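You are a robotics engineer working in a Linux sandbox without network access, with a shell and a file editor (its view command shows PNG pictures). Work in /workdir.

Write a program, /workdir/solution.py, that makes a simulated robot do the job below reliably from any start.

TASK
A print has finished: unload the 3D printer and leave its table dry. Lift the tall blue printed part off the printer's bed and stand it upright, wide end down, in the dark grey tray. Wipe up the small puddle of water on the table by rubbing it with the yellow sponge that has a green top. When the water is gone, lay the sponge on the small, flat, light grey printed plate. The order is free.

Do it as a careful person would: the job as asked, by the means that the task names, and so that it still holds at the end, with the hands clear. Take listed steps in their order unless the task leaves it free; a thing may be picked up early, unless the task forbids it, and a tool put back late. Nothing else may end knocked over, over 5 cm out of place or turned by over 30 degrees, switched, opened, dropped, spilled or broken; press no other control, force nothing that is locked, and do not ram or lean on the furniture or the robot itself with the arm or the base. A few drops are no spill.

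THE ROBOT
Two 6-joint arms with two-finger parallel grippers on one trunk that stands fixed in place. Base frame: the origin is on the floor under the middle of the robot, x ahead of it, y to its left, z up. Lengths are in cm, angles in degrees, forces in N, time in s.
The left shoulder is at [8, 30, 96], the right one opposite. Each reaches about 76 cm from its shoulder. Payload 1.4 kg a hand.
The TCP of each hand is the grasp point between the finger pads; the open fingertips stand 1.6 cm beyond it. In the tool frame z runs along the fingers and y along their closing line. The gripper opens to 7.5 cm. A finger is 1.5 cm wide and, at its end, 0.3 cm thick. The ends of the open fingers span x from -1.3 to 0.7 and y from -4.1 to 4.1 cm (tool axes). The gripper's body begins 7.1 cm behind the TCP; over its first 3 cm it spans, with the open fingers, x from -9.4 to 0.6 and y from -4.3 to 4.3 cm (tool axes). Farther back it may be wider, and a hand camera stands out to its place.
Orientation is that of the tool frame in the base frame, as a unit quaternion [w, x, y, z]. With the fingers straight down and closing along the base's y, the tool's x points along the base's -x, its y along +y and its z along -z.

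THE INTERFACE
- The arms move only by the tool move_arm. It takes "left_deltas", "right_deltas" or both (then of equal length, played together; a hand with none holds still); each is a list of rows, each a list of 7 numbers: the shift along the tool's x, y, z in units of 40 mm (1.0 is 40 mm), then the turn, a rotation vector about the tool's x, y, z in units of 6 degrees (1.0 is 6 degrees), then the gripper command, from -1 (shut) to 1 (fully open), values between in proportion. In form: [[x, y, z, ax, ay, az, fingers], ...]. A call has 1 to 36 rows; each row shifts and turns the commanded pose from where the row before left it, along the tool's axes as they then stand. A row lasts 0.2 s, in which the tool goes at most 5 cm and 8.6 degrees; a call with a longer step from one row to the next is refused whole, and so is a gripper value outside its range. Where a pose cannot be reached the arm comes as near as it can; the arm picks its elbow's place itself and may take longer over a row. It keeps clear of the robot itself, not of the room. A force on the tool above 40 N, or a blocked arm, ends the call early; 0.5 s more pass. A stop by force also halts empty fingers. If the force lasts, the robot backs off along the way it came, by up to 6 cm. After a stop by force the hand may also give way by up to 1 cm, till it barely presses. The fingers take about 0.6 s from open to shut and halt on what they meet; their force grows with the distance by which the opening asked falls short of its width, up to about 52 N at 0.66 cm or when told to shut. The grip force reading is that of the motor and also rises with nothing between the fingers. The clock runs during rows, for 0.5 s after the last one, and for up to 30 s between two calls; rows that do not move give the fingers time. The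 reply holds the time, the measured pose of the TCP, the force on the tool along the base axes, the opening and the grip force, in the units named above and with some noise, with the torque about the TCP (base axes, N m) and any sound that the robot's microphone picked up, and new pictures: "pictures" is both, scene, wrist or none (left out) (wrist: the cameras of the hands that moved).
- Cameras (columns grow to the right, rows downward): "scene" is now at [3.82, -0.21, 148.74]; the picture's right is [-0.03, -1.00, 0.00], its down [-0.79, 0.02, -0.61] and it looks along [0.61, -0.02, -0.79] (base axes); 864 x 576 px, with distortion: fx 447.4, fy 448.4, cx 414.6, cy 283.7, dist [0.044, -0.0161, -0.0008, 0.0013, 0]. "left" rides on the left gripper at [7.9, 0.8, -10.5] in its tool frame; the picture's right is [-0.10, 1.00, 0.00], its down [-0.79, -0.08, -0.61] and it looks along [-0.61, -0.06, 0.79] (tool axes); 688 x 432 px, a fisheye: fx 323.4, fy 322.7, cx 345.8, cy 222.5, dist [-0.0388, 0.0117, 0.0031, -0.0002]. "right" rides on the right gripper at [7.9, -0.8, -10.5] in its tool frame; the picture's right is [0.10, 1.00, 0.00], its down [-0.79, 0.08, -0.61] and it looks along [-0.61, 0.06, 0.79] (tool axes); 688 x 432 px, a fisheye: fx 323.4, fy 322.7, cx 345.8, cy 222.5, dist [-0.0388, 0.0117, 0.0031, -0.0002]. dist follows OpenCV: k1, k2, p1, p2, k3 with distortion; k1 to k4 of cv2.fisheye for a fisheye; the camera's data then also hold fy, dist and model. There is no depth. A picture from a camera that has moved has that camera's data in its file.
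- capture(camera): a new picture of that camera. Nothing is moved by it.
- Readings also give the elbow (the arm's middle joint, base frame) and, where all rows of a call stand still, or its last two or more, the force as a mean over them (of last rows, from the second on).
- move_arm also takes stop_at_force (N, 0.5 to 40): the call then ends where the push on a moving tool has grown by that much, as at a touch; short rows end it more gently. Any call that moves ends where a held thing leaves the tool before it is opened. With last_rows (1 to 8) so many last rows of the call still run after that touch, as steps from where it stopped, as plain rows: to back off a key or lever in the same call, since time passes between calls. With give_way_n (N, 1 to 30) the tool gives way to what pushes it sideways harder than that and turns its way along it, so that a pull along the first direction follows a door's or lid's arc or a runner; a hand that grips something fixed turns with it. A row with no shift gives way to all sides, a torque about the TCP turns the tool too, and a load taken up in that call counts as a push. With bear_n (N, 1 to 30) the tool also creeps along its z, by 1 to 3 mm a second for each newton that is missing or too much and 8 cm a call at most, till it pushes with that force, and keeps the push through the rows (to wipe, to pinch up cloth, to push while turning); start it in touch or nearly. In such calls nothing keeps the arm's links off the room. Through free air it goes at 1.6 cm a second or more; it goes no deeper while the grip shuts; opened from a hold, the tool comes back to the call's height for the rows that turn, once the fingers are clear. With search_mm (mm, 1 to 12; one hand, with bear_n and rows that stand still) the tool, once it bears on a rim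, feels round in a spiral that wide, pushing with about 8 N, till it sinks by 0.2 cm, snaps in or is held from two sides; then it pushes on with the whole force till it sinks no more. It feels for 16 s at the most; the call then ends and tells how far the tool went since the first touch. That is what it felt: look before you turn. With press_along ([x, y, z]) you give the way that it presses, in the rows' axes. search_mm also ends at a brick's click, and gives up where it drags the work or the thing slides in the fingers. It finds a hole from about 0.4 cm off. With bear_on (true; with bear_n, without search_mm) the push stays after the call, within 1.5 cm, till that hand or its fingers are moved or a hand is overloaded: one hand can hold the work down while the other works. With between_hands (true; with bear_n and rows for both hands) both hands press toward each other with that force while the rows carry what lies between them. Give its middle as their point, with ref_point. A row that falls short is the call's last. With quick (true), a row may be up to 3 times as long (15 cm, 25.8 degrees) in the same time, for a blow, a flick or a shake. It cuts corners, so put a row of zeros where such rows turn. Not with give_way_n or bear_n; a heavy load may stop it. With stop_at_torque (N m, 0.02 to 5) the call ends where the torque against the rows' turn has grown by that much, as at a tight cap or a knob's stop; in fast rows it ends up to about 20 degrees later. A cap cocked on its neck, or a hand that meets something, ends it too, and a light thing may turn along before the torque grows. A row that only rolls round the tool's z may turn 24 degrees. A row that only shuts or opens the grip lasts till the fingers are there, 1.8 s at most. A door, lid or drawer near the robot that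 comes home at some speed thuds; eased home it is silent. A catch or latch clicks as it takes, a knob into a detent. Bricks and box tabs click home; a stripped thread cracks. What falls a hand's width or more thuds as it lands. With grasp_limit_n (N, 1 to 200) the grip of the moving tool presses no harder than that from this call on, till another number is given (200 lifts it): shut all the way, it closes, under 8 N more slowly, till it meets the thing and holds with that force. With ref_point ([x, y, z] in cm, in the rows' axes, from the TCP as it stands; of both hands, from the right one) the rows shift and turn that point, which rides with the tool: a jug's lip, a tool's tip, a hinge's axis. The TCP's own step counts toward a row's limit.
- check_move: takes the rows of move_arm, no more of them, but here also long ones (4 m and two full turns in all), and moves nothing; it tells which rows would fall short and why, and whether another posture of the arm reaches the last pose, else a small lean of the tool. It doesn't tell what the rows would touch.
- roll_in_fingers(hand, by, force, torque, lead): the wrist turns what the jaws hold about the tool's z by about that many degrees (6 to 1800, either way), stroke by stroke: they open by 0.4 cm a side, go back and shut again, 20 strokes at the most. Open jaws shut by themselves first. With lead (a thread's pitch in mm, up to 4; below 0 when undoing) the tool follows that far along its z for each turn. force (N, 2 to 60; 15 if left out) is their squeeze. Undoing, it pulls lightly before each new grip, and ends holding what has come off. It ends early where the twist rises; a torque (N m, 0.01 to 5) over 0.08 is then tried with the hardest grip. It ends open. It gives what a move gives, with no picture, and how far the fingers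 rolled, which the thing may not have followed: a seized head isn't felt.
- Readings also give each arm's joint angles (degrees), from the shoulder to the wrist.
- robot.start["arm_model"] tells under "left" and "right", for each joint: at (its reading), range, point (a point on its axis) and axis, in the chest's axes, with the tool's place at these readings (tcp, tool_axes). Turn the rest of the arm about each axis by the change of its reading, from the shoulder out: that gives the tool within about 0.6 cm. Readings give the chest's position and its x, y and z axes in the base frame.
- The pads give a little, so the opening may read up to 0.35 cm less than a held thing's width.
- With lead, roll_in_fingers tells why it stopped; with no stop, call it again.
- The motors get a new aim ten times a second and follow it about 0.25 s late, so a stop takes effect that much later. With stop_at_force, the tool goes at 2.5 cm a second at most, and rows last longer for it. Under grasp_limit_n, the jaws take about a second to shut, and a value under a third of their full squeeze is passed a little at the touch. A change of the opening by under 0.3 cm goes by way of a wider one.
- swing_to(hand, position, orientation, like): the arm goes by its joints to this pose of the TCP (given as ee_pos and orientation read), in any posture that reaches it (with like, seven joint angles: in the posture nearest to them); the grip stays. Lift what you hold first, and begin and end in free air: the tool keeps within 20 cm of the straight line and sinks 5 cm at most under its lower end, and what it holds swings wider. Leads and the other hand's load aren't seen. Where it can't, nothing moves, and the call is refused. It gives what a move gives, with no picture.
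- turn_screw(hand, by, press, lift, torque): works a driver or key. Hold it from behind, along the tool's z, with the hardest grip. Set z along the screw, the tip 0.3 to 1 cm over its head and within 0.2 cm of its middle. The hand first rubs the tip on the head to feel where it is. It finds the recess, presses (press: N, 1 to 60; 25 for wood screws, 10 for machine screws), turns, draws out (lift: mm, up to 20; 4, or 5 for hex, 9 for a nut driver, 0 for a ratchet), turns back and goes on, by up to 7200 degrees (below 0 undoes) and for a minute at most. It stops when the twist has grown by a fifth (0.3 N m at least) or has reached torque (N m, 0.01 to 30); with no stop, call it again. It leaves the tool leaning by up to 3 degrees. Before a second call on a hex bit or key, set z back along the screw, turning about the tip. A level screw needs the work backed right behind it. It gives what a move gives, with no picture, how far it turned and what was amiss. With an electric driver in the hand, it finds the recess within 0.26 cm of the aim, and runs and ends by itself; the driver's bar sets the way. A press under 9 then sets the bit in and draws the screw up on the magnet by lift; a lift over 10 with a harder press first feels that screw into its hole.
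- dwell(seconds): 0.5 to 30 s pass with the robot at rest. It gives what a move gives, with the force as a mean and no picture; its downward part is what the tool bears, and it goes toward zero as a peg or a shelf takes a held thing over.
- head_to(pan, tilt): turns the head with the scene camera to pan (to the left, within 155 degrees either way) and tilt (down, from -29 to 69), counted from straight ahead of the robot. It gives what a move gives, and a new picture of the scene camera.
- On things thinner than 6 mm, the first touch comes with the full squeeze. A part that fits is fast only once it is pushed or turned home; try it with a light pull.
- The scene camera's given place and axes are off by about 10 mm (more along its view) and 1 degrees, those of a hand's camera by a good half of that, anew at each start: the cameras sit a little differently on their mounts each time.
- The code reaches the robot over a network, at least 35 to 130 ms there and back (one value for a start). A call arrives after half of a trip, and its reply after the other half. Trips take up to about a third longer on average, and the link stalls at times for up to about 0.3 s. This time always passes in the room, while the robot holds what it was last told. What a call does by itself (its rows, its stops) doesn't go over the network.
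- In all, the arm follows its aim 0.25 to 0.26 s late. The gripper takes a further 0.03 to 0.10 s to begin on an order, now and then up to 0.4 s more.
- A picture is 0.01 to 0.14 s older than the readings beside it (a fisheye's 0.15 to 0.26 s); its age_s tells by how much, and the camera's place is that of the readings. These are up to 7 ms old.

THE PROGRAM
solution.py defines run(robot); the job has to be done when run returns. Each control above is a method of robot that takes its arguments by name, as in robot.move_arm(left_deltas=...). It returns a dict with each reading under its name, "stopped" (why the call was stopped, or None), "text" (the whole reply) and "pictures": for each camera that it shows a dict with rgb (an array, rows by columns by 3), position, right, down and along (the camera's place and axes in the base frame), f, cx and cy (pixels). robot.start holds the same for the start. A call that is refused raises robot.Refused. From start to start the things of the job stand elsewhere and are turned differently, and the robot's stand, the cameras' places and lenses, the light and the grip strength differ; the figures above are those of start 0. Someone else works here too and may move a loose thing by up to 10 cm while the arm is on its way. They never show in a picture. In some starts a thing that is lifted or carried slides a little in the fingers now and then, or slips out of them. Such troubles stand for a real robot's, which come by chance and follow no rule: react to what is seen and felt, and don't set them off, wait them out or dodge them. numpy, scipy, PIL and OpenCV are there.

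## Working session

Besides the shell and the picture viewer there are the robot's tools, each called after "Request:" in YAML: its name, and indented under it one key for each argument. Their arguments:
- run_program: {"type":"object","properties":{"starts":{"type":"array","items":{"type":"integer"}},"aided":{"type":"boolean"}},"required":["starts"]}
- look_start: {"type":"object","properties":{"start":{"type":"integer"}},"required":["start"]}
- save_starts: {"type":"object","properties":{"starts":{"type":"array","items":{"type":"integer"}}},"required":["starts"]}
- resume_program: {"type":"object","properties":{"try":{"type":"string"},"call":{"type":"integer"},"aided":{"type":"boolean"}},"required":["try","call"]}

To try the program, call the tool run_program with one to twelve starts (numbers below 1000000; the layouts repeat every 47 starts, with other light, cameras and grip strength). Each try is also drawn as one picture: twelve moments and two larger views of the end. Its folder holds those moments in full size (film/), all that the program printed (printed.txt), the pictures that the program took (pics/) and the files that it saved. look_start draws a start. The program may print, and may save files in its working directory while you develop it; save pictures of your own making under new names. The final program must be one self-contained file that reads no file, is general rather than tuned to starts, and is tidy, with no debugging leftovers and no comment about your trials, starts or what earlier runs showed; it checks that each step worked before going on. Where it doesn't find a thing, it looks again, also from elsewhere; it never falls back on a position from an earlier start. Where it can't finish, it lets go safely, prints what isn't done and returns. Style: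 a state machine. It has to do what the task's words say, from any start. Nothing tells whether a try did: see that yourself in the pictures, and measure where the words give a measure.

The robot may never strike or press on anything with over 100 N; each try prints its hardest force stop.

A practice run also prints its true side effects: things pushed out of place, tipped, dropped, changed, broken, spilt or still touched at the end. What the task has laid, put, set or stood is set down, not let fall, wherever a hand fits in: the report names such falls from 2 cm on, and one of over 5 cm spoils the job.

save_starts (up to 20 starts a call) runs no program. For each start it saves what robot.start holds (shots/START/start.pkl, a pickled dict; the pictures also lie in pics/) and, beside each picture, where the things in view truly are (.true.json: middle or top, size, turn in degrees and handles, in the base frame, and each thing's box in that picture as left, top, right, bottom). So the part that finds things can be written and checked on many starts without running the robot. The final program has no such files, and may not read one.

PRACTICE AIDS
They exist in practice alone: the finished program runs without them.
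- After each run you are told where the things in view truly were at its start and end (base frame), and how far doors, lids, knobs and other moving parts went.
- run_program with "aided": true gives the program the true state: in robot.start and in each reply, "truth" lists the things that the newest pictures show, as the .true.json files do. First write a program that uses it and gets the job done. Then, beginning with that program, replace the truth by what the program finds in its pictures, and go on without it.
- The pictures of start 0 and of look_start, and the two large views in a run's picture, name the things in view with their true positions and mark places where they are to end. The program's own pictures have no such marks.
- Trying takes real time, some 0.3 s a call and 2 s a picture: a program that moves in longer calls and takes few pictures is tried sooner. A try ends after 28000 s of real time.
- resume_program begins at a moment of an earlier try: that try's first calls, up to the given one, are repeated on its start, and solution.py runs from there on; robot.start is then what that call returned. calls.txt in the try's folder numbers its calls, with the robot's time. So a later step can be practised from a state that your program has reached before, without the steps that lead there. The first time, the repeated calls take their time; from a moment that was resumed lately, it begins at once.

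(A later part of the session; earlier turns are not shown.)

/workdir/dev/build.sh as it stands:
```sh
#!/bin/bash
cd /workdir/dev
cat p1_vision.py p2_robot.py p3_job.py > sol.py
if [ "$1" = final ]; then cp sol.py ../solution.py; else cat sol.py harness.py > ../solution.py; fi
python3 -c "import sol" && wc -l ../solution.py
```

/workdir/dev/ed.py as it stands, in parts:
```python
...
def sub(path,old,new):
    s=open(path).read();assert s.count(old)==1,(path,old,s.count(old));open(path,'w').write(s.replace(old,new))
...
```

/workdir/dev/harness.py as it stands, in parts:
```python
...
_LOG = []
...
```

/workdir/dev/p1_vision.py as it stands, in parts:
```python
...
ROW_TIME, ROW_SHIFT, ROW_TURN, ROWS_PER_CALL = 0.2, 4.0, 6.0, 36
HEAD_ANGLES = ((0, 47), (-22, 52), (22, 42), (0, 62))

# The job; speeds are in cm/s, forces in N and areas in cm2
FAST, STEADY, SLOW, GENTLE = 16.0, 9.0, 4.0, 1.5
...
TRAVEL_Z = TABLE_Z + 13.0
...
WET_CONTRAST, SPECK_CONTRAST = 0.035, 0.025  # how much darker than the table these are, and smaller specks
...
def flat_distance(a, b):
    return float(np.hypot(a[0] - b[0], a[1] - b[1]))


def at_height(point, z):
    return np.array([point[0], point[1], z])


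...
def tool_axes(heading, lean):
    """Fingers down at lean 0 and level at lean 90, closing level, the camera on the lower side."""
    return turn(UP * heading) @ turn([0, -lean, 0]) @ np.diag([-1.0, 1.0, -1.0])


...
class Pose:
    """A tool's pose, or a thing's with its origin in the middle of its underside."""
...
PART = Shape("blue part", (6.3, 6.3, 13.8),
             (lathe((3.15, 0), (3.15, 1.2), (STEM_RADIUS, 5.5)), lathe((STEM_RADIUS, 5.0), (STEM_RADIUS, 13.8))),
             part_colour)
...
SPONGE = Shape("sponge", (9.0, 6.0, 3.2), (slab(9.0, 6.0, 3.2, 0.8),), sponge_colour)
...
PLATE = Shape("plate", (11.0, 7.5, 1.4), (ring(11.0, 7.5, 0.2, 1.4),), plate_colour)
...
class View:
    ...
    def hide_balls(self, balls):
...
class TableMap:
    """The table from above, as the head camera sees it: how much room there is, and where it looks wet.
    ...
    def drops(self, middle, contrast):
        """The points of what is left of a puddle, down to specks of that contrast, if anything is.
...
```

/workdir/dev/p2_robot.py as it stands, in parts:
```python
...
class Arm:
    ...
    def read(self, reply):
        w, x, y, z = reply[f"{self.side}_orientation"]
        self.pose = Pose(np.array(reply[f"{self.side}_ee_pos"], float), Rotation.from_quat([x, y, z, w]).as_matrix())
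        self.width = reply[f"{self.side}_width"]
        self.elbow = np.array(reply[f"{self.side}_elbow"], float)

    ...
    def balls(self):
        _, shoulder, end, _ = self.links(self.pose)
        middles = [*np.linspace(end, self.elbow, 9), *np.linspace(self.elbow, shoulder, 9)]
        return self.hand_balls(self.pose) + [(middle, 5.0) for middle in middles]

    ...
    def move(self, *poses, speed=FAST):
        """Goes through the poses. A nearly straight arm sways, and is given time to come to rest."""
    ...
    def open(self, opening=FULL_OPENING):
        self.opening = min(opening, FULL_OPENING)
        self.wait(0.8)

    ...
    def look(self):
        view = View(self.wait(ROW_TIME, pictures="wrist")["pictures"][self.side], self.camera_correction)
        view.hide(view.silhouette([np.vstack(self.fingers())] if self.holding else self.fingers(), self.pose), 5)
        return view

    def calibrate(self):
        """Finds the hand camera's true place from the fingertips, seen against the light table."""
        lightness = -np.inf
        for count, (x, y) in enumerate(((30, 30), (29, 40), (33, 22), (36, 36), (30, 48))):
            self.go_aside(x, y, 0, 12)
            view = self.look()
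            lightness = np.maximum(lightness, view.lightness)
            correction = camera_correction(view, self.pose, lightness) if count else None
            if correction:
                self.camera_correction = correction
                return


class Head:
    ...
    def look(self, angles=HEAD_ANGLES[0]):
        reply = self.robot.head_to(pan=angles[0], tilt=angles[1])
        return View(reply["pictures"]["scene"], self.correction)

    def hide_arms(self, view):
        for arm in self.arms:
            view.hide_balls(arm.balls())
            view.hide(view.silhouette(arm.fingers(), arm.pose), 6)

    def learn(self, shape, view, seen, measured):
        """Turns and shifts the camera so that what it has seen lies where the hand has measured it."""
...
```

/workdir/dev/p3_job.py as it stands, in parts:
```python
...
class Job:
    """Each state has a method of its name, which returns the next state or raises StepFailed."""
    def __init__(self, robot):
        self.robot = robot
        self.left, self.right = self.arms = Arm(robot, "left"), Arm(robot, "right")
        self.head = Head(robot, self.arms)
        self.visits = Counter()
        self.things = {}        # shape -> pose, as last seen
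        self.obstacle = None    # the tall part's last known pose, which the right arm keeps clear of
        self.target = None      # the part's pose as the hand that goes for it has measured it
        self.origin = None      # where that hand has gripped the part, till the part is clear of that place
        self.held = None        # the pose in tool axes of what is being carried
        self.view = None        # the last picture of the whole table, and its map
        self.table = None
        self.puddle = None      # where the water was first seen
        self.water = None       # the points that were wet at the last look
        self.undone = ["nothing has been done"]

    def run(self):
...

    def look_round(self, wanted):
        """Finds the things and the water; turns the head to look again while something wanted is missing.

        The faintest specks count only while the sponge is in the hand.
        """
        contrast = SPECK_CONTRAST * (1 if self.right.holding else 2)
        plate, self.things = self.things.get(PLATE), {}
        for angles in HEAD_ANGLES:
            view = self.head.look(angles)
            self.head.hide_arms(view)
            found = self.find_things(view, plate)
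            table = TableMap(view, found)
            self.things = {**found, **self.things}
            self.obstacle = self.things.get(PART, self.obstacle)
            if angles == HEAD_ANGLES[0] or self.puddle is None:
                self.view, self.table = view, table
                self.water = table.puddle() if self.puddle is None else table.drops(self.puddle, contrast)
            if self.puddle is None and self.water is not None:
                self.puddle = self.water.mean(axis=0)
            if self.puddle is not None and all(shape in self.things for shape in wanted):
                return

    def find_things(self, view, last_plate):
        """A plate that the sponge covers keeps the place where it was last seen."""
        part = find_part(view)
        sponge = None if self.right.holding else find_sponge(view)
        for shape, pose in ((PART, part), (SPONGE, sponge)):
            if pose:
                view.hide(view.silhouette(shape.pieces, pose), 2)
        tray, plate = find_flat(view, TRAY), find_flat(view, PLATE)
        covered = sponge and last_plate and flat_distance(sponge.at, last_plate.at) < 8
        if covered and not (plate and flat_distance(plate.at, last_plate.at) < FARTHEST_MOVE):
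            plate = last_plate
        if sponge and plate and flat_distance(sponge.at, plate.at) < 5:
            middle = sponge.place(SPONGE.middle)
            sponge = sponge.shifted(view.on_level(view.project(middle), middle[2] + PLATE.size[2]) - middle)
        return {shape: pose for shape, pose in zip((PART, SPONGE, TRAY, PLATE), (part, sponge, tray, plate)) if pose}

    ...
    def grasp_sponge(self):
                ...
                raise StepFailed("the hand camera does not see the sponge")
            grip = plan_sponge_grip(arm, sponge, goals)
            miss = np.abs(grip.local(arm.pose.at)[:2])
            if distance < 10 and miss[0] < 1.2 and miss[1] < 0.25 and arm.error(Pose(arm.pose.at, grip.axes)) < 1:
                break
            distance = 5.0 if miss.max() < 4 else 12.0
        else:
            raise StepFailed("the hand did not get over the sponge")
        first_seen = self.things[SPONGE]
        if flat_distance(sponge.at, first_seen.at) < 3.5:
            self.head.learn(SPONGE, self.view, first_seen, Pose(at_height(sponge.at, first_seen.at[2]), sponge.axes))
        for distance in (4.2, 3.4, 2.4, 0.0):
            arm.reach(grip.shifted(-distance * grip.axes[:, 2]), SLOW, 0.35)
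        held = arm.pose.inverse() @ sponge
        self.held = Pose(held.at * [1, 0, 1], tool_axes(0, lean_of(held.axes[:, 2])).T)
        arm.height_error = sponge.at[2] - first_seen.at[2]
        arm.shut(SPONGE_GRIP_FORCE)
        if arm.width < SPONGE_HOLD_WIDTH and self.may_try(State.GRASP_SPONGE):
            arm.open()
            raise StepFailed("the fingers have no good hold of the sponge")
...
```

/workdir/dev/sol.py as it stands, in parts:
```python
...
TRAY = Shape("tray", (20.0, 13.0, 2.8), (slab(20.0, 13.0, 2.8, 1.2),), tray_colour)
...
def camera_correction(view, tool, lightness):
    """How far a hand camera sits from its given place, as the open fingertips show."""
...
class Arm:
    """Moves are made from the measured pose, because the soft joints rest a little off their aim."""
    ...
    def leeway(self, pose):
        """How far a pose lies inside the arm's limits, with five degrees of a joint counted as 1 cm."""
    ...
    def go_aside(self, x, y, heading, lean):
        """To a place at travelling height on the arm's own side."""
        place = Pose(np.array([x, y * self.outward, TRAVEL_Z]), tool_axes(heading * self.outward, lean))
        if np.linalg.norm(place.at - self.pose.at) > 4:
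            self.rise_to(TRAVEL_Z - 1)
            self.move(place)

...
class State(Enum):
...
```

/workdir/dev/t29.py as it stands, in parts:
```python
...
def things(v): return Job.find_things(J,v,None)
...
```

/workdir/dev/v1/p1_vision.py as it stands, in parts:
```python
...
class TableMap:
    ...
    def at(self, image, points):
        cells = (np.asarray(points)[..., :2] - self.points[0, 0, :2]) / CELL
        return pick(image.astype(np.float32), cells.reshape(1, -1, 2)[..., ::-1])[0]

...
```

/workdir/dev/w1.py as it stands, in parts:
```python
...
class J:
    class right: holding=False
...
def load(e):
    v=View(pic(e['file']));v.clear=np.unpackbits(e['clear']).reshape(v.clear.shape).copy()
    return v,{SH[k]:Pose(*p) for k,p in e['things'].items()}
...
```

View /workdir/dev/z.jpg

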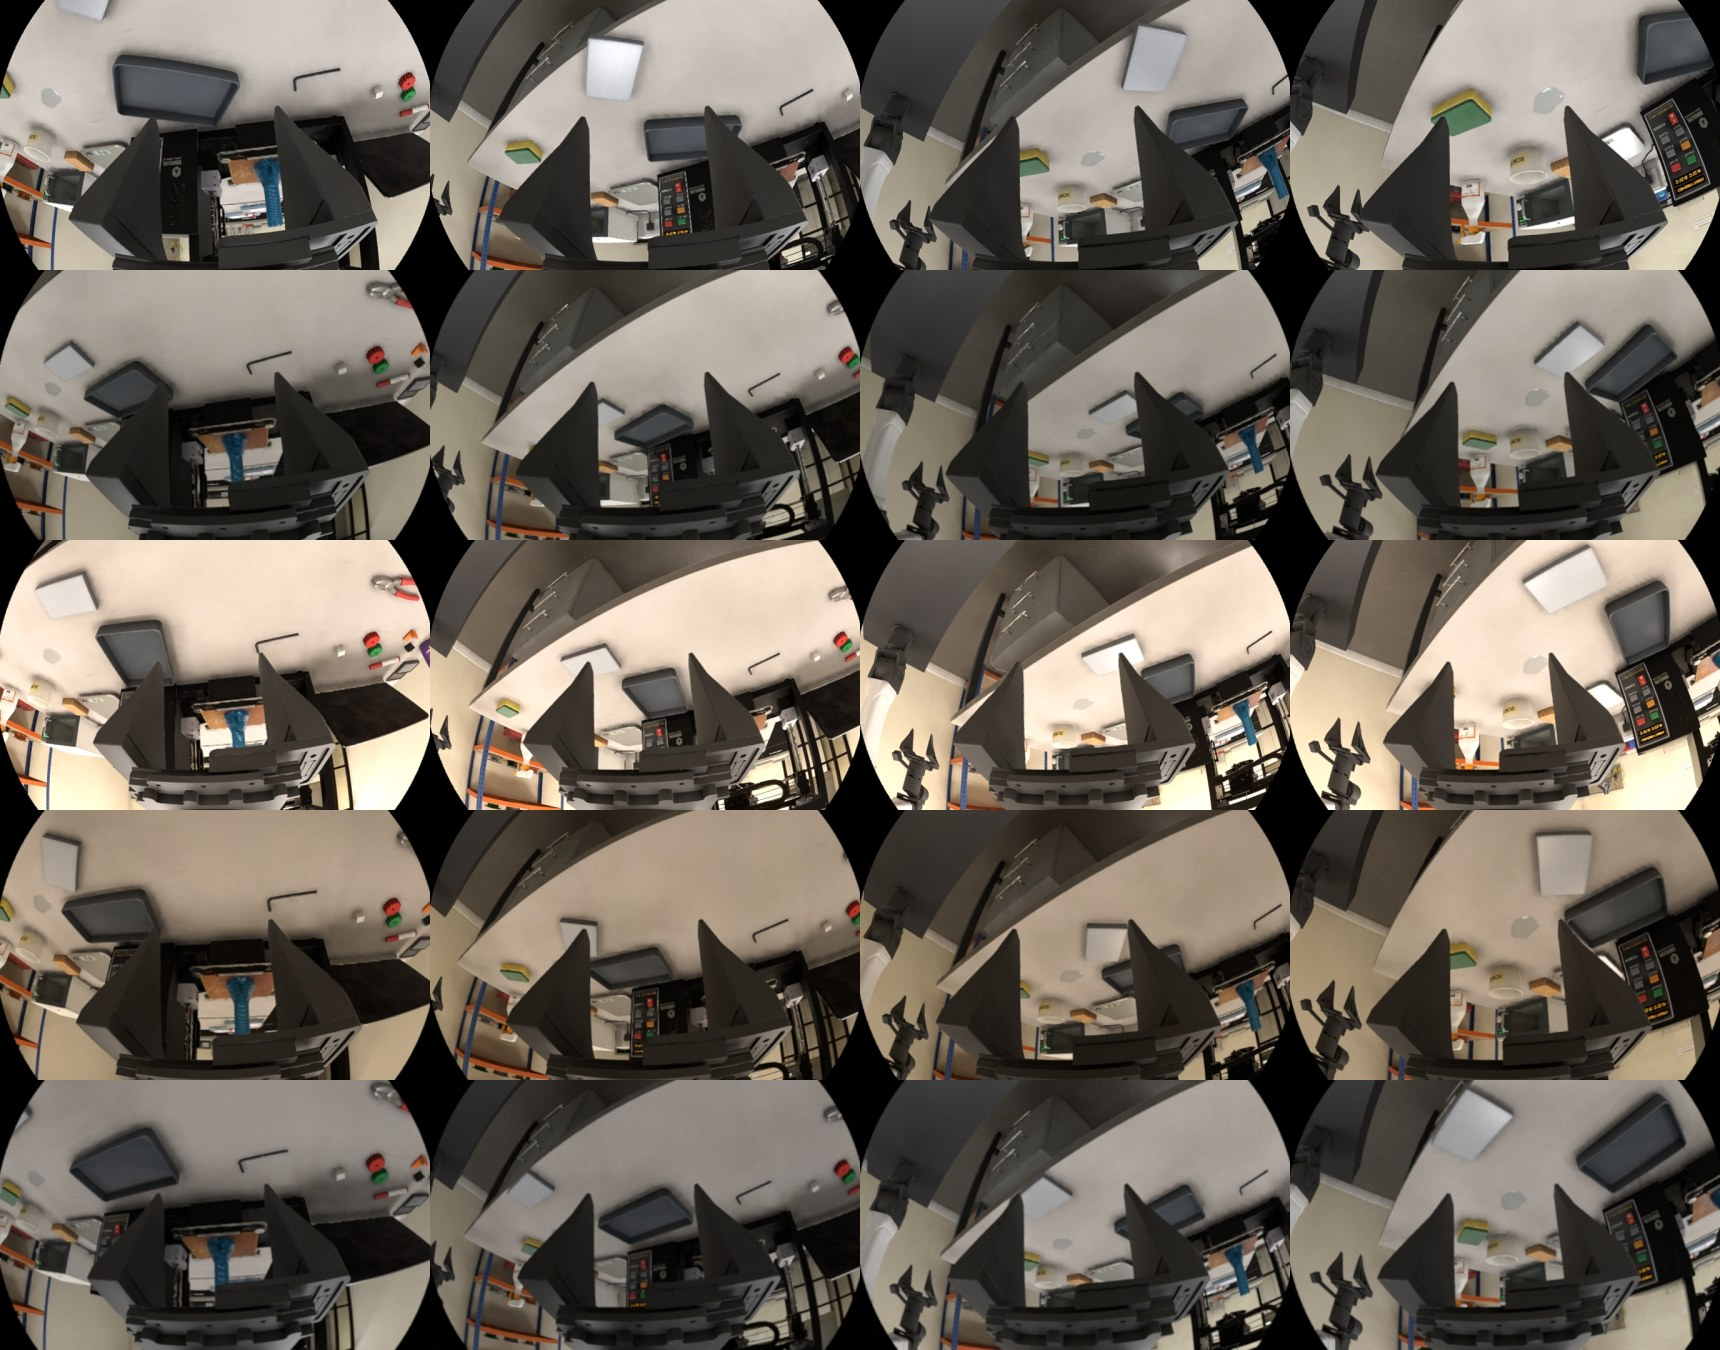

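```bash
cd /workdir/dev && cat ed.py && cp p1_vision.py p1.bak && cp p2_robot.py p2.bak && cp p3_job.py p3.bak && python3 - <<'EOF'
from ed import *
sub(V,'''HEAD_ANGLES = ((0, 47), (-22, 52), (22, 42), (0, 62))
''','''HEAD_ANGLES = ((0, 47), (-22, 52), (22, 42), (0, 62))
LOOKOUTS = ((33, 0, -45), (30, 20, -25), (36, 30, -5))      # x, y and heading of the searching left hand
''')
sub(R,'''    def calibrate(self):''','''    def look_from(self, x, y, heading):
        """A picture of the table from the raised hand, which then goes back."""
        start = self.pose
        self.move(Pose(np.array([x, y, TRAVEL_Z + 6]), tool_axes(heading, 25)))
        view = self.look()
        self.move(start)
        return view

    def calibrate(self):''')
s=open(J).read()
a=s.index('    def look_round(self, wanted):');b=s.index('    def find_things(')
s=s[:a]+'''    def views(self):
        """Pictures of the table: from the head, turned this way and that, then from the left hand."""
        for angles in HEAD_ANGLES:
            view = self.head.look(angles)
            self.head.hide_arms(view)
            yield view
        for lookout in LOOKOUTS:
            view = self.left.look_from(*lookout)
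            view.hide_balls(self.right.balls())
            yield view

    def look_round(self, wanted):
        """Finds the things and the water; looks again from elsewhere while something wanted is missing.

        The faintest specks count only while the sponge is in the hand.
        """
        contrast = SPECK_CONTRAST * (1 if self.right.holding else 2)
        plate, self.things = self.things.get(PLATE), {}
        for count, view in enumerate(self.views()):
            found = self.find_things(view, plate)
            if SPONGE not in self.things:
                self.sponge_view = view
            self.things = {**found, **self.things}
            self.obstacle = self.things.get(PART, self.obstacle)
            table = TableMap(view, found)
            puddle = table.puddle() if self.puddle is None else None
            if puddle is not None:
                self.puddle, self.viewpoint = puddle.mean(axis=0), count
            if count == self.viewpoint:
                self.table = table
                self.water = None if self.puddle is None else table.drops(self.puddle, contrast)
            if self.puddle is not None and count >= self.viewpoint and all(shape in self.things for shape in wanted):
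                return

'''+s[b:]
open(J,'w').write(s)
sub(J,'''        self.things = {}        # shape -> pose, as last seen
        self.obstacle = None    # the tall part's last known pose, which the right arm keeps clear of
        self.target = None      # the part's pose as the hand that goes for it has measured it
        self.origin = None      # where that hand has gripped the part, till the part is clear of that place
        self.held = None        # the pose in tool axes of what is being carried
        self.view = None        # the last picture of the whole table, and its map
        self.table = None
        self.puddle = None      # where the water was first seen
        self.water = None       # the points that were wet at the last look
''','''        self.things = {}            # shape -> pose, as last seen
        self.sponge_view = None     # the picture in which the sponge was last seen
        self.obstacle = None        # the tall part's last known pose, which the right arm keeps clear of
        self.target = None          # the part's pose as the hand that goes for it has measured it
        self.origin = None          # where that hand has gripped the part, till the part is clear of that place
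        self.held = None            # the pose in tool axes of what is being carried
        self.puddle = None          # where the water was first seen
        self.viewpoint = 0          # which of the views showed it; the water is checked from there
        self.table = None           # the last map of the table from that viewpoint
        self.water = None           # the points that are wet on that map
''')
sub(J,'''        first_seen = self.things[SPONGE]
        if flat_distance(sponge.at, first_seen.at) < 3.5:
            self.head.learn(SPONGE, self.view, first_seen, Pose(at_height(sponge.at, first_seen.at[2]), sponge.axes))
''','''        view, first_seen = self.sponge_view, self.things[SPONGE]
        if not view.fisheye and flat_distance(sponge.at, first_seen.at) < 3.5:
            self.head.learn(SPONGE, view, first_seen, Pose(at_height(sponge.at, first_seen.at[2]), sponge.axes))
''')
EOF
grep -n "self\.view\b" p3_job.py harness.py
cat > inject6.py <<'EOF'


# ======== fault injection (development only): the head is blind to one thing in the surveys
_ft = Job.find_things
def _mode():
    return {3: 'water', 21: PLATE, 8: SPONGE, 40: PART}[{(56.8, -45.2): 3, (40.2, -20.3): 21, (51.8, -35.9): 8, (46.7, -32.5): 40}[tuple([t for t in _LOG[0][1]['truth'] if t['name'] == 'sponge'][0]['centre'][:2])]]
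def _find_blind(self, view, last):
    f = _ft(self, view, last)
    if not view.fisheye and _mode() in f and not (_mode() is PLATE and f[PLATE] is last):
        del f[_mode()]
    return f
Job.find_things = _find_blind
_ti = TableMap.__init__
def _init_blind(self, view, things):
    _ti(self, view, things)
    if not view.fisheye and _mode() == 'water':
        self.wet[:] = 0; self.speckle[:] = 0
TableMap.__init__ = _init_blind
EOF
./build.sh && cat inject6.py >> ../solution.py
```

```text
V,R,J='/workdir/dev/p1_vision.py','/workdir/dev/p2_robot.py','/workdir/dev/p3_job.py'
def sub(path,old,new):
    s=open(path).read();assert s.count(old)==1,(path,old,s.count(old));open(path,'w').write(s.replace(old,new))
def between(path,a,b,new):
    s=open(path).read();i=s.index(a);j=s.index(b,i);open(path,'w').write(s[:i]+new+s[j:])
1577 ../solution.py
```

Request:
run_program:
  starts: [3,21,8,40]
  aided: true

```text
start 3: the program ran to its end; ended at 310 s after 156 calls; force stops 0; side effects: none; picture: runs/035_start3/film.png
truly, at the start (base frame, cm): blue printed part middle [81.0, 23.9, 105.8], turned -90.0 degrees; finished parts tray middle [65.2, 1.6, 91.4], turned 103.0 degrees; sponge middle [56.8, -45.2, 91.6]; grey printed plate middle [51.0, -5.2, 90.7], turned -86.0 degrees; hex key middle [65.0, 34.0, 90.2], turned -78.0 degrees; pliers middle [47.2, 59.9, 90.8], turned -90.0 degrees; scrap tub middle [68.0, -37.0, 93.5], turned -90.0 degrees; printed test cube middle [68.5, 51.0, 91.0], turned 21.0 degrees
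truly, at the end (base frame, cm): blue printed part middle [64.9, 5.4, 97.3], turned -145.0 degrees; finished parts tray middle [65.2, 1.6, 91.4], turned 103.0 degrees; sponge middle [50.9, -5.0, 93.0]; grey printed plate middle [51.0, -5.2, 90.7], turned -86.0 degrees; pliers middle [47.2, 59.9, 90.8], turned -90.0 degrees; printed gear middle [65.0, 60.0, 90.8], turned -90.0 degrees
truly, parts that move: print key slides from 0 (shut) to 3 (open) mm: -0 at the start, -0 to -0 on the way, -0 at the end; stop key slides from 0 (shut) to 3 (open) mm: -0 at the start, -0 to -0 on the way, -0 at the end; heat key slides from 0 (shut) to 3 (open) mm: -0 at the start, -0 to -0 on the way, -0 at the end; feed key slides from 0 (shut) to 3 (open) mm: -0 at the start, -0 to -0 on the way, -0 at the end; bed key slides from 0 (shut) to 3 (open) mm: -0 at the start, -0 to -0 on the way, -0 at the end; home key slides from 0 (shut) to 3 (open) mm: -0 at the start, -0 to -0 on the way, -0 at the end; printer power switch turns from -14 (shut) to 14 (open) degrees: 14 at the start, 14 to 14 on the way, 14 at the end; print bed slides from 0 (shut) to 170 (open) mm: 170 at the start, 170 to 170 on the way, 170 at the end
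blue p [ 3.8 -0.6  5.9] 0; sponge [-0.2 -0.1  2.3] ; part-ok sponge-ok 
The job is done.

start 21: the program ran to its end; ended at 988 s after 523 calls; force stops 0; side effects: scrap tub was pushed out of place; picture: runs/035_start21/film.png
truly, at the start (base frame, cm): blue printed part middle [76.0, 33.9, 105.8], turned -90.0 degrees; finished parts tray middle [58.3, 18.0, 91.4], turned -117.0 degrees; sponge middle [40.2, -20.3, 91.6]; grey printed plate middle [35.2, 14.3, 90.7], turned -44.0 degrees; hex key middle [60.0, 44.0, 90.2], turned -78.0 degrees; bed cleaner spray trigger middle [60.5, -56.7, 108.0], turned to -0.0 degrees (shut 0.0, open 20.0); bed cleaner spray middle [62.0, -54.0, 101.2], turned 60.0 degrees; pliers middle [42.2, 69.9, 90.8], turned -90.0 degrees; heat key middle [70.4, 9.3, 103.0], slid to -0.0 (shut 0.0, open 0.3); scrap tub middle [63.0, -27.0, 93.5], turned -90.0 degrees; print key middle [70.4, 9.3, 106.1], slid to -0.0 (shut 0.0, open 0.3)
truly, at the end (base frame, cm): blue printed part middle [59.2, 18.3, 97.3], turned -117.0 degrees; finished parts tray middle [58.3, 18.0, 91.4], turned -117.0 degrees; sponge middle [63.0, -13.4, 91.6]; grey printed plate middle [35.2, 14.3, 90.7], turned -44.0 degrees; pliers middle [42.2, 69.9, 90.8], turned -90.0 degrees; hex key middle [60.0, 44.0, 90.2], turned -78.0 degrees; bed cleaner spray trigger middle [60.5, -56.7, 108.0], turned to -0.0 degrees (shut 0.0, open 20.0); printed gear middle [60.0, 70.0, 90.8], turned -90.0 degrees; printed test cube middle [63.5, 61.0, 91.0], turned 21.0 degrees; bed cleaner spray middle [62.0, -54.0, 101.2], turned 60.0 degrees
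truly, parts that move: bed cleaner spray trigger turns from 0 (shut) to 20 (open) degrees: -0 at the start, -0 to -0 on the way, -0 at the end; heat key slides from 0 (shut) to 3 (open) mm: -0 at the start, -0 to -0 on the way, -0 at the end; print key slides from 0 (shut) to 3 (open) mm: -0 at the start, -0 to -0 on the way, -0 at the end; stop key slides from 0 (shut) to 3 (open) mm: -0 at the start, -0 to -0 on the way, -0 at the end; feed key slides from 0 (shut) to 3 (open) mm: -0 at the start, -0 to -0 on the way, -0 at the end; home key slides from 0 (shut) to 3 (open) mm: -0 at the start, -0 to -0 on the way, -0 at the end; bed key slides from 0 (shut) to 3 (open) mm: -0 at the start, -0 to -0 on the way, -0 at the end; printer power switch turns from -14 (shut) to 14 (open) degrees: 14 at the start, 14 to 14 on the way, 14 at the end
blue p [-0.7  0.7  5.9] 0; sponge [39.2 -0.6  0.9] ; part-ok GRASP_SPONGE CHECK_WATER WIPE CHECK_WATER LAY_SPONGE 
LAY_SPONGE failed: the hand camera does not show the plate where the head has seen it
 RECOVER CHECK_WATER LAY_SPONGE 
LAY_SPONGE failed: the hand camera does not show the plate where the head has seen it
 RECOVER CHECK_WATER LAY_SPONGE SURVEY GRASP_SPONGE CHECK_WATER LAY_SPONGE 
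LAY_SPONGE failed: the plate is not in sight
 RECOVER CHECK_WATER LAY_SPONGE 
LAY_SPONGE failed: the plate is not in sight
 RECOVER CHECK_WATER LAY_SPONGE 
LAY_SPONGE failed: the plate is not in sight
 RECOVER PUT_DOWN 
MOVED sponge [43.1, -41.8, 101.1] -> [49.7, -35.9, 98.6] yaw None -> None at #247
 
MOVED sponge [50.2, -36.0, 98.2] -> [50.4, -36.0, 95.9] yaw None -> None at #249
 SURVEY GRASP_SPONGE CHECK_WATER LAY_SPONGE 
LAY_SPONGE failed: the plate is not in sight
 RECOVER PUT_DOWN 
MOVED sponge [43.0, -41.9, 101.7] -> [49.8, -36.0, 98.6] yaw None -> None at #310
 
MOVED sponge [50.1, -36.0, 98.4] -> [50.4, -36.0, 95.8] yaw None -> None at #312
 SURVEY GRASP_SPONGE CHECK_WATER LAY_SPONGE SURVEY GRASP_SPONGE CHECK_WATER LAY_SPONGE 
LAY_SPONGE failed: the plate is not in sight
 RECOVER PUT_DOWN 
MOVED sponge [43.2, -42.1, 101.0] -> [49.6, -35.9, 98.6] yaw None -> None at #437
 
MOVED sponge [49.9, -35.9, 98.1] -> [50.4, -35.9, 95.9] yaw None -> None at #439
 SURVEY GRASP_SPONGE CHECK_WATER LAY_SPONGE SURVEY 
Not done: the sponge does not lie on the plate.

start 8: the program ran to its end; ended at 145 s after 77 calls; force stops 0; side effects: sponge was laid on the spill, not wiped over it; picture: runs/035_start8/film.png
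truly, at the start (base frame, cm): blue printed part middle [76.0, 23.9, 105.8], turned -90.0 degrees; finished parts tray middle [56.2, 7.5, 91.4], turned 97.0 degrees; sponge middle [51.8, -35.9, 91.6]; grey printed plate middle [33.8, -9.1, 90.7], turned 93.0 degrees; hex key middle [60.0, 34.0, 90.2], turned -78.0 degrees; pliers middle [42.2, 59.9, 90.8], turned -90.0 degrees; printed test cube middle [63.5, 51.0, 91.0], turned 21.0 degrees; scrap tub middle [63.0, -37.0, 93.5], turned -90.0 degrees; bed cleaner spray trigger middle [60.5, -66.7, 108.0], turned to -0.0 degrees (shut 0.0, open 20.0); bed cleaner spray middle [62.0, -64.0, 101.2], turned 60.0 degrees; printed gear middle [60.0, 60.0, 90.8], turned -90.0 degrees
truly, at the end (base frame, cm): blue printed part middle [56.7, 7.6, 97.3], turned -108.0 degrees; finished parts tray middle [56.2, 7.5, 91.4], turned 97.0 degrees; sponge middle [51.8, -35.9, 91.6]; grey printed plate middle [33.8, -9.1, 90.7], turned 93.0 degrees; pliers middle [42.2, 59.9, 90.8], turned -90.0 degrees; printed gear middle [60.0, 60.0, 90.8], turned -90.0 degrees; bed cleaner spray trigger middle [60.5, -66.7, 108.0], turned to -0.0 degrees (shut 0.0, open 20.0); bed cleaner spray middle [62.0, -64.0, 101.2], turned 60.0 degrees; printed test cube middle [63.5, 51.0, 91.0], turned 21.0 degrees; failed print middle [59.1, 77.2, 91.3], turned -16.0 degrees; hex key middle [60.0, 34.0, 90.2], turned -78.0 degrees
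truly, parts that move: bed cleaner spray trigger turns from 0 (shut) to 20 (open) degrees: -0 at the start, -0 to -0 on the way, -0 at the end; print key slides from 0 (shut) to 3 (open) mm: -0 at the start, -0 to -0 on the way, -0 at the end; stop key slides from 0 (shut) to 3 (open) mm: -0 at the start, -0 to -0 on the way, -0 at the end; heat key slides from 0 (shut) to 3 (open) mm: -0 at the start, -0 to -0 on the way, -0 at the end; feed key slides from 0 (shut) to 3 (open) mm: -0 at the start, -0 to -0 on the way, -0 at the end; bed key slides from 0 (shut) to 3 (open) mm: -0 at the start, -0 to -0 on the way, -0 at the end; home key slides from 0 (shut) to 3 (open) mm: -0 at the start, -0 to -0 on the way, -0 at the end; printer power switch turns from -14 (shut) to 14 (open) degrees: 14 at the start, 14 to 14 on the way, 14 at the end
blue p [ 0.  -0.5  5.9] 0; sponge [-27.7 -16.6   0.9] ; part-ok 
Not done: the table is still wet; the sponge does not lie on the plate.

start 40: the program ran to its end; ended at 270 s after 148 calls; force stops 0; side effects: none; picture: runs/035_start40/film.png
truly, at the start (base frame, cm): blue printed part middle [76.0, 28.9, 105.8], turned -90.0 degrees; finished parts tray middle [60.1, 3.1, 91.4], turned 87.0 degrees; sponge middle [46.7, -32.5, 91.6]; grey printed plate middle [44.4, 0.0, 90.7], turned -37.0 degrees; hex key middle [60.0, 39.0, 90.2], turned -78.0 degrees; pliers middle [42.2, 64.9, 90.8], turned -90.0 degrees; bed cleaner spray trigger middle [60.5, -61.7, 108.0], turned to -0.0 degrees (shut 0.0, open 20.0); bed cleaner spray middle [62.0, -59.0, 101.2], turned 60.0 degrees; scrap tub middle [63.0, -32.0, 93.5], turned -90.0 degrees; printed test cube middle [63.5, 56.0, 91.0], turned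 21.0 degrees
truly, at the end (base frame, cm): blue printed part middle [60.3, 3.1, 97.3], turned -126.0 degrees; finished parts tray middle [60.1, 3.1, 91.4], turned 87.0 degrees; sponge middle [44.3, 0.2, 93.0]; grey printed plate middle [44.4, 0.0, 90.7], turned -38.0 degrees; pliers middle [42.2, 64.9, 90.8], turned -90.0 degrees; bed cleaner spray trigger middle [60.5, -61.7, 108.0], turned to -0.0 degrees (shut 0.0, open 20.0); printed gear middle [60.0, 65.0, 90.8], turned -90.0 degrees; bed cleaner spray middle [62.0, -59.0, 101.2], turned 60.0 degrees; hex key middle [60.0, 39.0, 90.2], turned -78.0 degrees; printed test cube middle [63.5, 56.0, 91.0], turned 21.0 degrees
truly, parts that move: bed cleaner spray trigger turns from 0 (shut) to 20 (open) degrees: -0 at the start, -0 to -0 on the way, -0 at the end; stop key slides from 0 (shut) to 3 (open) mm: -0 at the start, -0 to -0 on the way, -0 at the end; print key slides from 0 (shut) to 3 (open) mm: -0 at the start, -0 to -0 on the way, -0 at the end; feed key slides from 0 (shut) to 3 (open) mm: -0 at the start, -0 to -0 on the way, -0 at the end; heat key slides from 0 (shut) to 3 (open) mm: -0 at the start, -0 to -0 on the way, -0 at the end; home key slides from 0 (shut) to 3 (open) mm: -0 at the start, -0 to -0 on the way, -0 at the end; bed key slides from 0 (shut) to 3 (open) mm: -0 at the start, -0 to -0 on the way, -0 at the end; printer power switch turns from -14 (shut) to 14 (open) degrees: 14 at the start, 14 to 14 on the way, 14 at the end
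blue p [ 0.  -0.2  5.9] 0; sponge [-0.2  0.1  2.3] ; PREPARE SURVEY sponge-ok APPROACH_PART GRASP_PART LIFT_PART SET_PART SURVEY 
The job is done.
```

```bash
cd /workdir/runs && grep -n "fit plate\|^==\|fit sponge hand" 035_start21/trace.txt | cut -c1-150 | sed -n 1,70p; echo; grep -n "fit sponge" 035_start8/trace.txt | cut -c1-150; echo; grep -n "fit blue part hand" 035_start40/trace.txt | cut -c1-150 | head -12; ls 035_start21/pics | head -40
```

```text
1:== PREPARE
10:== SURVEY
17:    fit plate head: mid [36.66 12.77 90.7 ] yaw 136 tilt [-0.  0.] agr 0.92/1.00 truth [35.2, 14.3, 90.7] -44.0 0
22:    fit plate head: mid [35.79 12.12 90.7 ] yaw 136 tilt [-0.  0.] agr 0.91/1.00 truth [35.2, 14.3, 90.7] -44.0 0
27:    fit plate head: mid [37.18 13.67 90.7 ] yaw 136 tilt [-0.  0.] agr 0.93/1.00 truth [35.2, 14.3, 90.7] -44.0 0
32:    fit plate head: mid [36.03 12.85 90.7 ] yaw 136 tilt [-0.  0.] agr 0.92/1.00 truth [35.2, 14.3, 90.7] -44.0 0
37:    fit sponge hand: NONE of 0 truth [40.2, -20.3, 91.6]  
38:    fit sponge hand: NONE of 0 truth [40.2, -20.3, 91.6]  
39:    fit sponge hand: NONE of 0 truth [40.2, -20.3, 91.6]  
40:    fit sponge hand: NONE of 0 truth [40.2, -20.3, 91.6]  
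42:    fit plate hand: NONE of 0 truth [35.2, 14.3, 90.7] -44.0 0
43:    fit plate hand: NONE of 0 truth [35.2, 14.3, 90.7] -44.0 0
48:    fit sponge hand: NONE of 0 truth [40.2, -20.3, 91.6]  
49:    fit sponge hand: NONE of 0 truth [40.2, -20.3, 91.6]  
50:    fit sponge hand: NONE of 0 truth [40.2, -20.3, 91.6]  
51:    fit sponge hand: NONE of 0 truth [40.2, -20.3, 91.6]  
54:    fit plate hand: NONE of 0 truth [35.2, 14.3, 90.7] -44.0 0
55:    fit plate hand: NONE of 0 truth [35.2, 14.3, 90.7] -44.0 0
60:    fit sponge hand: mid [ 42.32 -19.65  91.6 ] yaw 92 tilt [ 0. -0.] agr 0.73/0.54 truth [40.2, -20.3, 91.6]  
62:    fit plate hand: mid [35.98 14.19 90.7 ] yaw 136 tilt [0. 0.] agr 0.93/1.00 truth [35.2, 14.3, 90.7] -44.0 0
64:== APPROACH_PART
75:== GRASP_PART
81:== LIFT_PART
91:== SET_PART
125:== SURVEY
131:    fit plate head: mid [35.81 13.95 90.7 ] yaw 136 tilt [-0.  0.] agr 0.92/1.00 truth [35.2, 14.3, 90.7] -44.0 0
137:    fit plate head: mid [35.43 13.54 90.7 ] yaw 136 tilt [-0.  0.] agr 0.92/1.00 truth [35.2, 14.3, 90.7] -44.0 0
142:    fit plate head: mid [36.05 14.47 90.7 ] yaw 136 tilt [-0.  0.] agr 0.93/1.00 truth [35.2, 14.3, 90.7] -44.0 0
147:    fit plate head: mid [35.31 14.11 90.7 ] yaw 136 tilt [-0.  0.] agr 0.92/1.00 truth [35.2, 14.3, 90.7] -44.0 0
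152:    fit sponge hand: NONE of 0 truth [40.2, -20.3, 91.6]  
153:    fit sponge hand: NONE of 0 truth [40.2, -20.3, 91.6]  
154:    fit sponge hand: NONE of 0 truth [40.2, -20.3, 91.6]  
155:    fit sponge hand: NONE of 0 truth [40.2, -20.3, 91.6]  
158:    fit plate hand: NONE of 0 truth [35.2, 14.3, 90.7] -44.0 0
159:    fit plate hand: NONE of 0 truth [35.2, 14.3, 90.7] -44.0 0
164:    fit sponge hand: NONE of 0 truth [40.2, -20.3, 91.6]  
165:    fit sponge hand: NONE of 0 truth [40.2, -20.3, 91.6]  
166:    fit sponge hand: NONE of 0 truth [40.2, -20.3, 91.6]  
167:    fit sponge hand: NONE of 0 truth [40.2, -20.3, 91.6]  
170:    fit plate hand: NONE of 0 truth [35.2, 14.3, 90.7] -44.0 0
171:    fit plate hand: NONE of 0 truth [35.2, 14.3, 90.7] -44.0 0
176:    fit sponge hand: mid [ 41.48 -20.05  91.6 ] yaw 68 tilt [-0. -0.] agr 0.85/0.41 truth [40.2, -20.3, 91.6]  
178:    fit plate hand: mid [35.94 14.22 90.7 ] yaw 136 tilt [0. 0.] agr 0.93/1.00 truth [35.2, 14.3, 90.7] -44.0 0
180:== GRASP_SPONGE
183:    fit sponge hand: mid [ 40.3  -20.81  92.34] yaw 70 tilt [-3.1  0.4] agr 0.97/1.00 truth [40.2, -20.3, 91.6]  
186:    fit sponge hand: mid [ 40.25 -20.66  92.03] yaw 69 tilt [-1.2 -0.7] agr 0.96/1.00 truth [40.2, -20.3, 91.6]  
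194:    fit sponge hand: mid [ 39.   -23.25  94.95] yaw 69 tilt [-1.   1.2] agr 0.90/0.68 truth [38.8, -23.1, 95.2]  
196:== CHECK_WATER
200:    fit sponge hand: mid [ 43.34 -41.81 101.38] yaw -14 tilt [0.8 0.2] agr 0.90/0.68 truth [43.3, -41.6, 101.7]  
205:    fit plate head: mid [35.26 13.87 90.7 ] yaw 136 tilt [-0.  0.] agr 0.94/1.00 truth [35.2, 14.3, 90.7] -44.0 0
209:    fit plate head: mid [35.01 13.81 90.7 ] yaw 136 tilt [-0.  0.] agr 0.94/1.00 truth [35.2, 14.3, 90.7] -44.0 0
213:    fit plate head: mid [35.48 14.05 90.7 ] yaw 136 tilt [-0.  0.] agr 0.94/1.00 truth [35.2, 14.3, 90.7] -44.0 0
218:    fit plate head: mid [35.03 13.98 90.7 ] yaw 136 tilt [-0.  0.] agr 0.94/1.00 truth [35.2, 14.3, 90.7] -44.0 0
224:    fit plate hand: mid [81.39 -7.24 90.7 ] yaw -179 tilt [0. 0.] agr 0.66/0.50 truth [35.2, 14.3, 90.7] -44.0 0
227:== WIPE
247:== CHECK_WATER
251:    fit sponge hand: mid [ 43.91 -42.27 100.87] yaw -16 tilt [-0.4  0.7] agr 0.90/0.67 truth [43.9, -42.1, 101.2]  
255:    fit plate head: mid [35.26 13.88 90.7 ] yaw 136 tilt [-0.  0.] agr 0.94/1.00 truth [35.2, 14.3, 90.7] -44.0 0
259:    fit plate head: mid [35.01 13.8  90.7 ] yaw 136 tilt [-0.  0.] agr 0.94/1.00 truth [35.2, 14.3, 90.7] -44.0 0
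263:    fit plate head: mid [35.47 14.04 90.7 ] yaw 136 tilt [-0.  0.] agr 0.94/1.00 truth [35.2, 14.3, 90.7] -44.0 0
267:    fit plate head: mid [35.03 14.   90.7 ] yaw 137 tilt [-0.  0.] agr 0.94/1.00 truth [35.2, 14.3, 90.7] -44.0 0
273:    fit plate hand: mid [81.53 -7.23 90.7 ] yaw -180 tilt [0. 0.] agr 0.66/0.49 truth [35.2, 14.3, 90.7] -44.0 0
276:== LAY_SPONGE
278:== RECOVER
281:== CHECK_WATER
283:    fit sponge hand: mid [ 43.85 -42.27 100.86] yaw -16 tilt [-0.3  0.8] agr 0.90/0.67 truth [43.8, -42.1, 101.1]  
287:    fit plate head: mid [35.25 13.9  90.7 ] yaw 136 tilt [-0.  0.] agr 0.94/1.00 truth [35.2, 14.3, 90.7] -44.0 0
291:    fit plate head: mid [35.01 13.79 90.7 ] yaw 136 tilt [-0.  0.] agr 0.94/1.00 truth [35.2, 14.3, 90.7] -44.0 0
295:    fit plate head: mid [35.46 14.06 90.7 ] yaw 136 tilt [-0.  0.] agr 0.94/1.00 truth [35.2, 14.3, 90.7] -44.0 0
300:    fit plate head: mid [35.03 13.98 90.7 ] yaw 136 tilt [-0.  0.] agr 0.93/1.00 truth [35.2, 14.3, 90.7] -44.0 0

15:    fit sponge head: mid [ 55.02 -36.42  91.6 ] yaw 105 tilt [-0. -0.] agr 0.85/1.00 truth [51.8, -35.9, 91.6]  
20:    fit sponge head: mid [ 54.89 -36.59  91.6 ] yaw 104 tilt [-0. -0.] agr 0.83/1.00 truth [51.8, -35.9, 91.6]  
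25:    fit sponge head: mid [ 54.34 -35.36  91.6 ] yaw 104 tilt [-0. -0.] agr 0.81/1.00 truth [51.8, -35.9, 91.6]  
30:    fit sponge head: mid [ 54.95 -35.83  91.6 ] yaw 107 tilt [-0. -0.] agr 0.82/1.00 truth [51.8, -35.9, 91.6]  
37:    fit sponge hand: NONE of 0 truth [51.8, -35.9, 91.6]  
38:    fit sponge hand: NONE of 0 truth [51.8, -35.9, 91.6]  
39:    fit sponge hand: NONE of 0 truth [51.8, -35.9, 91.6]  
40:    fit sponge hand: NONE of 0 truth [51.8, -35.9, 91.6]  
48:    fit sponge hand: NONE of 0 truth [51.8, -35.9, 91.6]  
49:    fit sponge hand: NONE of 0 truth [51.8, -35.9, 91.6]  
50:    fit sponge hand: NONE of 0 truth [51.8, -35.9, 91.6]  
51:    fit sponge hand: NONE of 0 truth [51.8, -35.9, 91.6]  
60:    fit sponge hand: NONE of 0 truth [51.8, -35.9, 91.6]  
61:    fit sponge hand: NONE of 0 truth [51.8, -35.9, 91.6]  
62:    fit sponge hand: NONE of 0 truth [51.8, -35.9, 91.6]  
63:    fit sponge hand: NONE of 0 truth [51.8, -35.9, 91.6]  
136:    fit sponge head: mid [ 52.33 -35.95  91.6 ] yaw 106 tilt [-0. -0.] agr 0.90/1.00 truth [51.8, -35.9, 91.6]  
142:    fit sponge head: mid [ 52.17 -35.74  91.6 ] yaw 106 tilt [-0. -0.] agr 0.90/1.00 truth [51.8, -35.9, 91.6]  
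147:    fit sponge head: mid [ 52.32 -35.78  91.6 ] yaw 105 tilt [-0. -0.] agr 0.86/1.00 truth [51.8, -35.9, 91.6]  
152:    fit sponge head: mid [ 52.31 -35.69  91.6 ] yaw 106 tilt [-0. -0.] agr 0.90/1.00 truth [51.8, -35.9, 91.6]  
160:    fit sponge hand: NONE of 0 truth [51.8, -35.9, 91.6]  
161:    fit sponge hand: NONE of 0 truth [51.8, -35.9, 91.6]  
162:    fit sponge hand: NONE of 0 truth [51.8, -35.9, 91.6]  
163:    fit sponge hand: NONE of 0 truth [51.8, -35.9, 91.6]  
172:    fit sponge hand: NONE of 0 truth [51.8, -35.9, 91.6]  
173:    fit sponge hand: NONE of 0 truth [51.8, -35.9, 91.6]  
174:    fit sponge hand: NONE of 0 truth [51.8, -35.9, 91.6]  
175:    fit sponge hand: NONE of 0 truth [51.8, -35.9, 91.6]  
184:    fit sponge hand: NONE of 0 truth [51.8, -35.9, 91.6]  
185:    fit sponge hand: NONE of 0 truth [51.8, -35.9, 91.6]  
186:    fit sponge hand: NONE of 0 truth [51.8, -35.9, 91.6]  
187:    fit sponge hand: NONE of 0 truth [51.8, -35.9, 91.6]  

36:    fit blue part hand: NONE of 0 truth [76.0, 28.9, 105.8] -90.0 0
48:    fit blue part hand: NONE of 0 truth [76.0, 28.9, 105.8] -90.0 0
60:    fit blue part hand: NONE of 0 truth [76.0, 28.9, 105.8] -90.0 0
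187:    fit blue part hand: NONE of 0 truth [76.0, 28.9, 105.8] -90.0 0
199:    fit blue part hand: NONE of 0 truth [76.0, 28.9, 105.8] -90.0 0
211:    fit blue part hand: mid [ 81.1   26.03 105.8 ] yaw -0 tilt [ 0. -0.] agr 0.81/1.00 truth [76.0, 28.9, 105.8] -90.0 0
221:    fit blue part hand: mid [ 75.77  29.08 107.4 ] yaw -0 tilt [ 3.9 -3.7] agr 0.87/1.00 truth [76.0, 28.9, 105.8] -90.0 0
224:    fit blue part hand: mid [ 75.96  29.46 107.42] yaw -0 tilt [ 4.  -5.1] agr 0.87/1.00 truth [76.0, 28.9, 105.8] -90.0 0
228:    fit blue part hand: mid [ 75.76  29.31 106.94] yaw -0 tilt [ 4.1 -4. ] agr 0.88/1.00 truth [76.0, 28.9, 105.8] -90.0 0
231:    fit blue part hand: mid [ 75.87  29.11 106.68] yaw -1 tilt [ 3.9 -4.5] agr 0.88/1.00 truth [76.0, 28.9, 105.8] -90.0 0
236:    fit blue part hand: mid [ 75.83  28.93 106.56] yaw -1 tilt [ 3.8 -3.7] agr 0.89/1.00 truth [76.0, 28.9, 105.8] -90.0 0
242:    fit blue part hand: mid [ 74.81  29.05 109.83] yaw -1 tilt [ 1.2 -3.6] agr 0.86/0.67 truth [75.1, 28.9, 108.8] -90.0 3
000_left.json
000_left.png
000_right.json
000_right.png
000_scene.json
000_scene.png
001_left.json
001_left.png
003_left.json
003_left.png
005_right.json
005_right.png
008_right.json
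008_right.png
012_scene.json
012_scene.png
013_scene.json
013_scene.png
014_scene.json
014_scene.png
015_scene.json
015_scene.png
017_left.json
017_left.png
022_left.json
022_left.png
026_left.json
026_left.png
031_left.json
031_left.png
034_left.json
034_left.png
036_left.json
036_left.png
039_left.json
039_left.png
043_left.json
043_left.png
045_left.json
045_left.png
```

```bash
cd /workdir/dev && python3 - <<'EOF'
from sol import *
import pickle
s=pickle.load(open('/workdir/shots/0/start.pkl','rb'))
class R: start=s
a=Arm(R,'left')
for x,y,h in ((32,0,-40),(28,4,-40),(26,20,-15),(40,28,0)):
    for lean in (30,35,40):
        print(x,y,h,lean,[ (z,round(a.leeway(Pose(np.array([x, y, z], float), tool_axes(h, lean))),1)) for z in (112,114,116,118)])
EOF
cat > inject5.py <<'EOF'


# ======== data collection (development only)
def _survey(self):
    for arm in self.arms:
        arm.go_aside(21, 56, 60, 20)
    self.look_round((PART, TRAY, SPONGE, PLATE))
    for x, y, heading in ((32, 0, -45), (26, 20, -20), (40, 30, 0)):
        arm = self.left
        start = arm.pose
        arm.move(Pose(np.array([x, y, 114.0]), tool_axes(heading, 35)))
        v = arm.look(); v.hide_balls(self.right.balls())
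        _LOG[-1][1]['corr'] = (arm.camera_correction.at, np.packbits(v.clear))
        arm.move(start)
    return State.FINISHED
Job.survey = _survey
EOF
./build.sh && cat inject5.py >> ../solution.py
```

```text
32 0 -40 30 [(112, 1.3), (114, -0.4), (116, -3.0), (118, -3.2)]
32 0 -40 35 [(112, 3.2), (114, 1.9), (116, 0.2), (118, -2.5)]
32 0 -40 40 [(112, 4.9), (114, 3.8), (116, 2.5), (118, 0.8)]
28 4 -40 30 [(112, 2.0), (114, 0.9), (116, -0.5), (118, -2.5)]
28 4 -40 35 [(112, 3.5), (114, 2.4), (116, 1.2), (118, -0.2)]
28 4 -40 40 [(112, 4.9), (114, 3.9), (116, 2.8), (118, 1.6)]
26 20 -15 30 [(112, 1.3), (114, 0.3), (116, -0.6), (118, -1.7)]
26 20 -15 35 [(112, 2.2), (114, 1.4), (116, 0.4), (118, -0.6)]
26 20 -15 40 [(112, 3.2), (114, 2.4), (116, 1.5), (118, 0.6)]
40 28 0 30 [(112, 2.2), (114, 1.0), (116, -0.4), (118, -2.3)]
40 28 0 35 [(112, 3.6), (114, 2.5), (116, 1.4), (118, -0.0)]
40 28 0 40 [(112, 5.0), (114, 4.0), (116, 3.0), (118, 1.8)]
1577 ../solution.py
```

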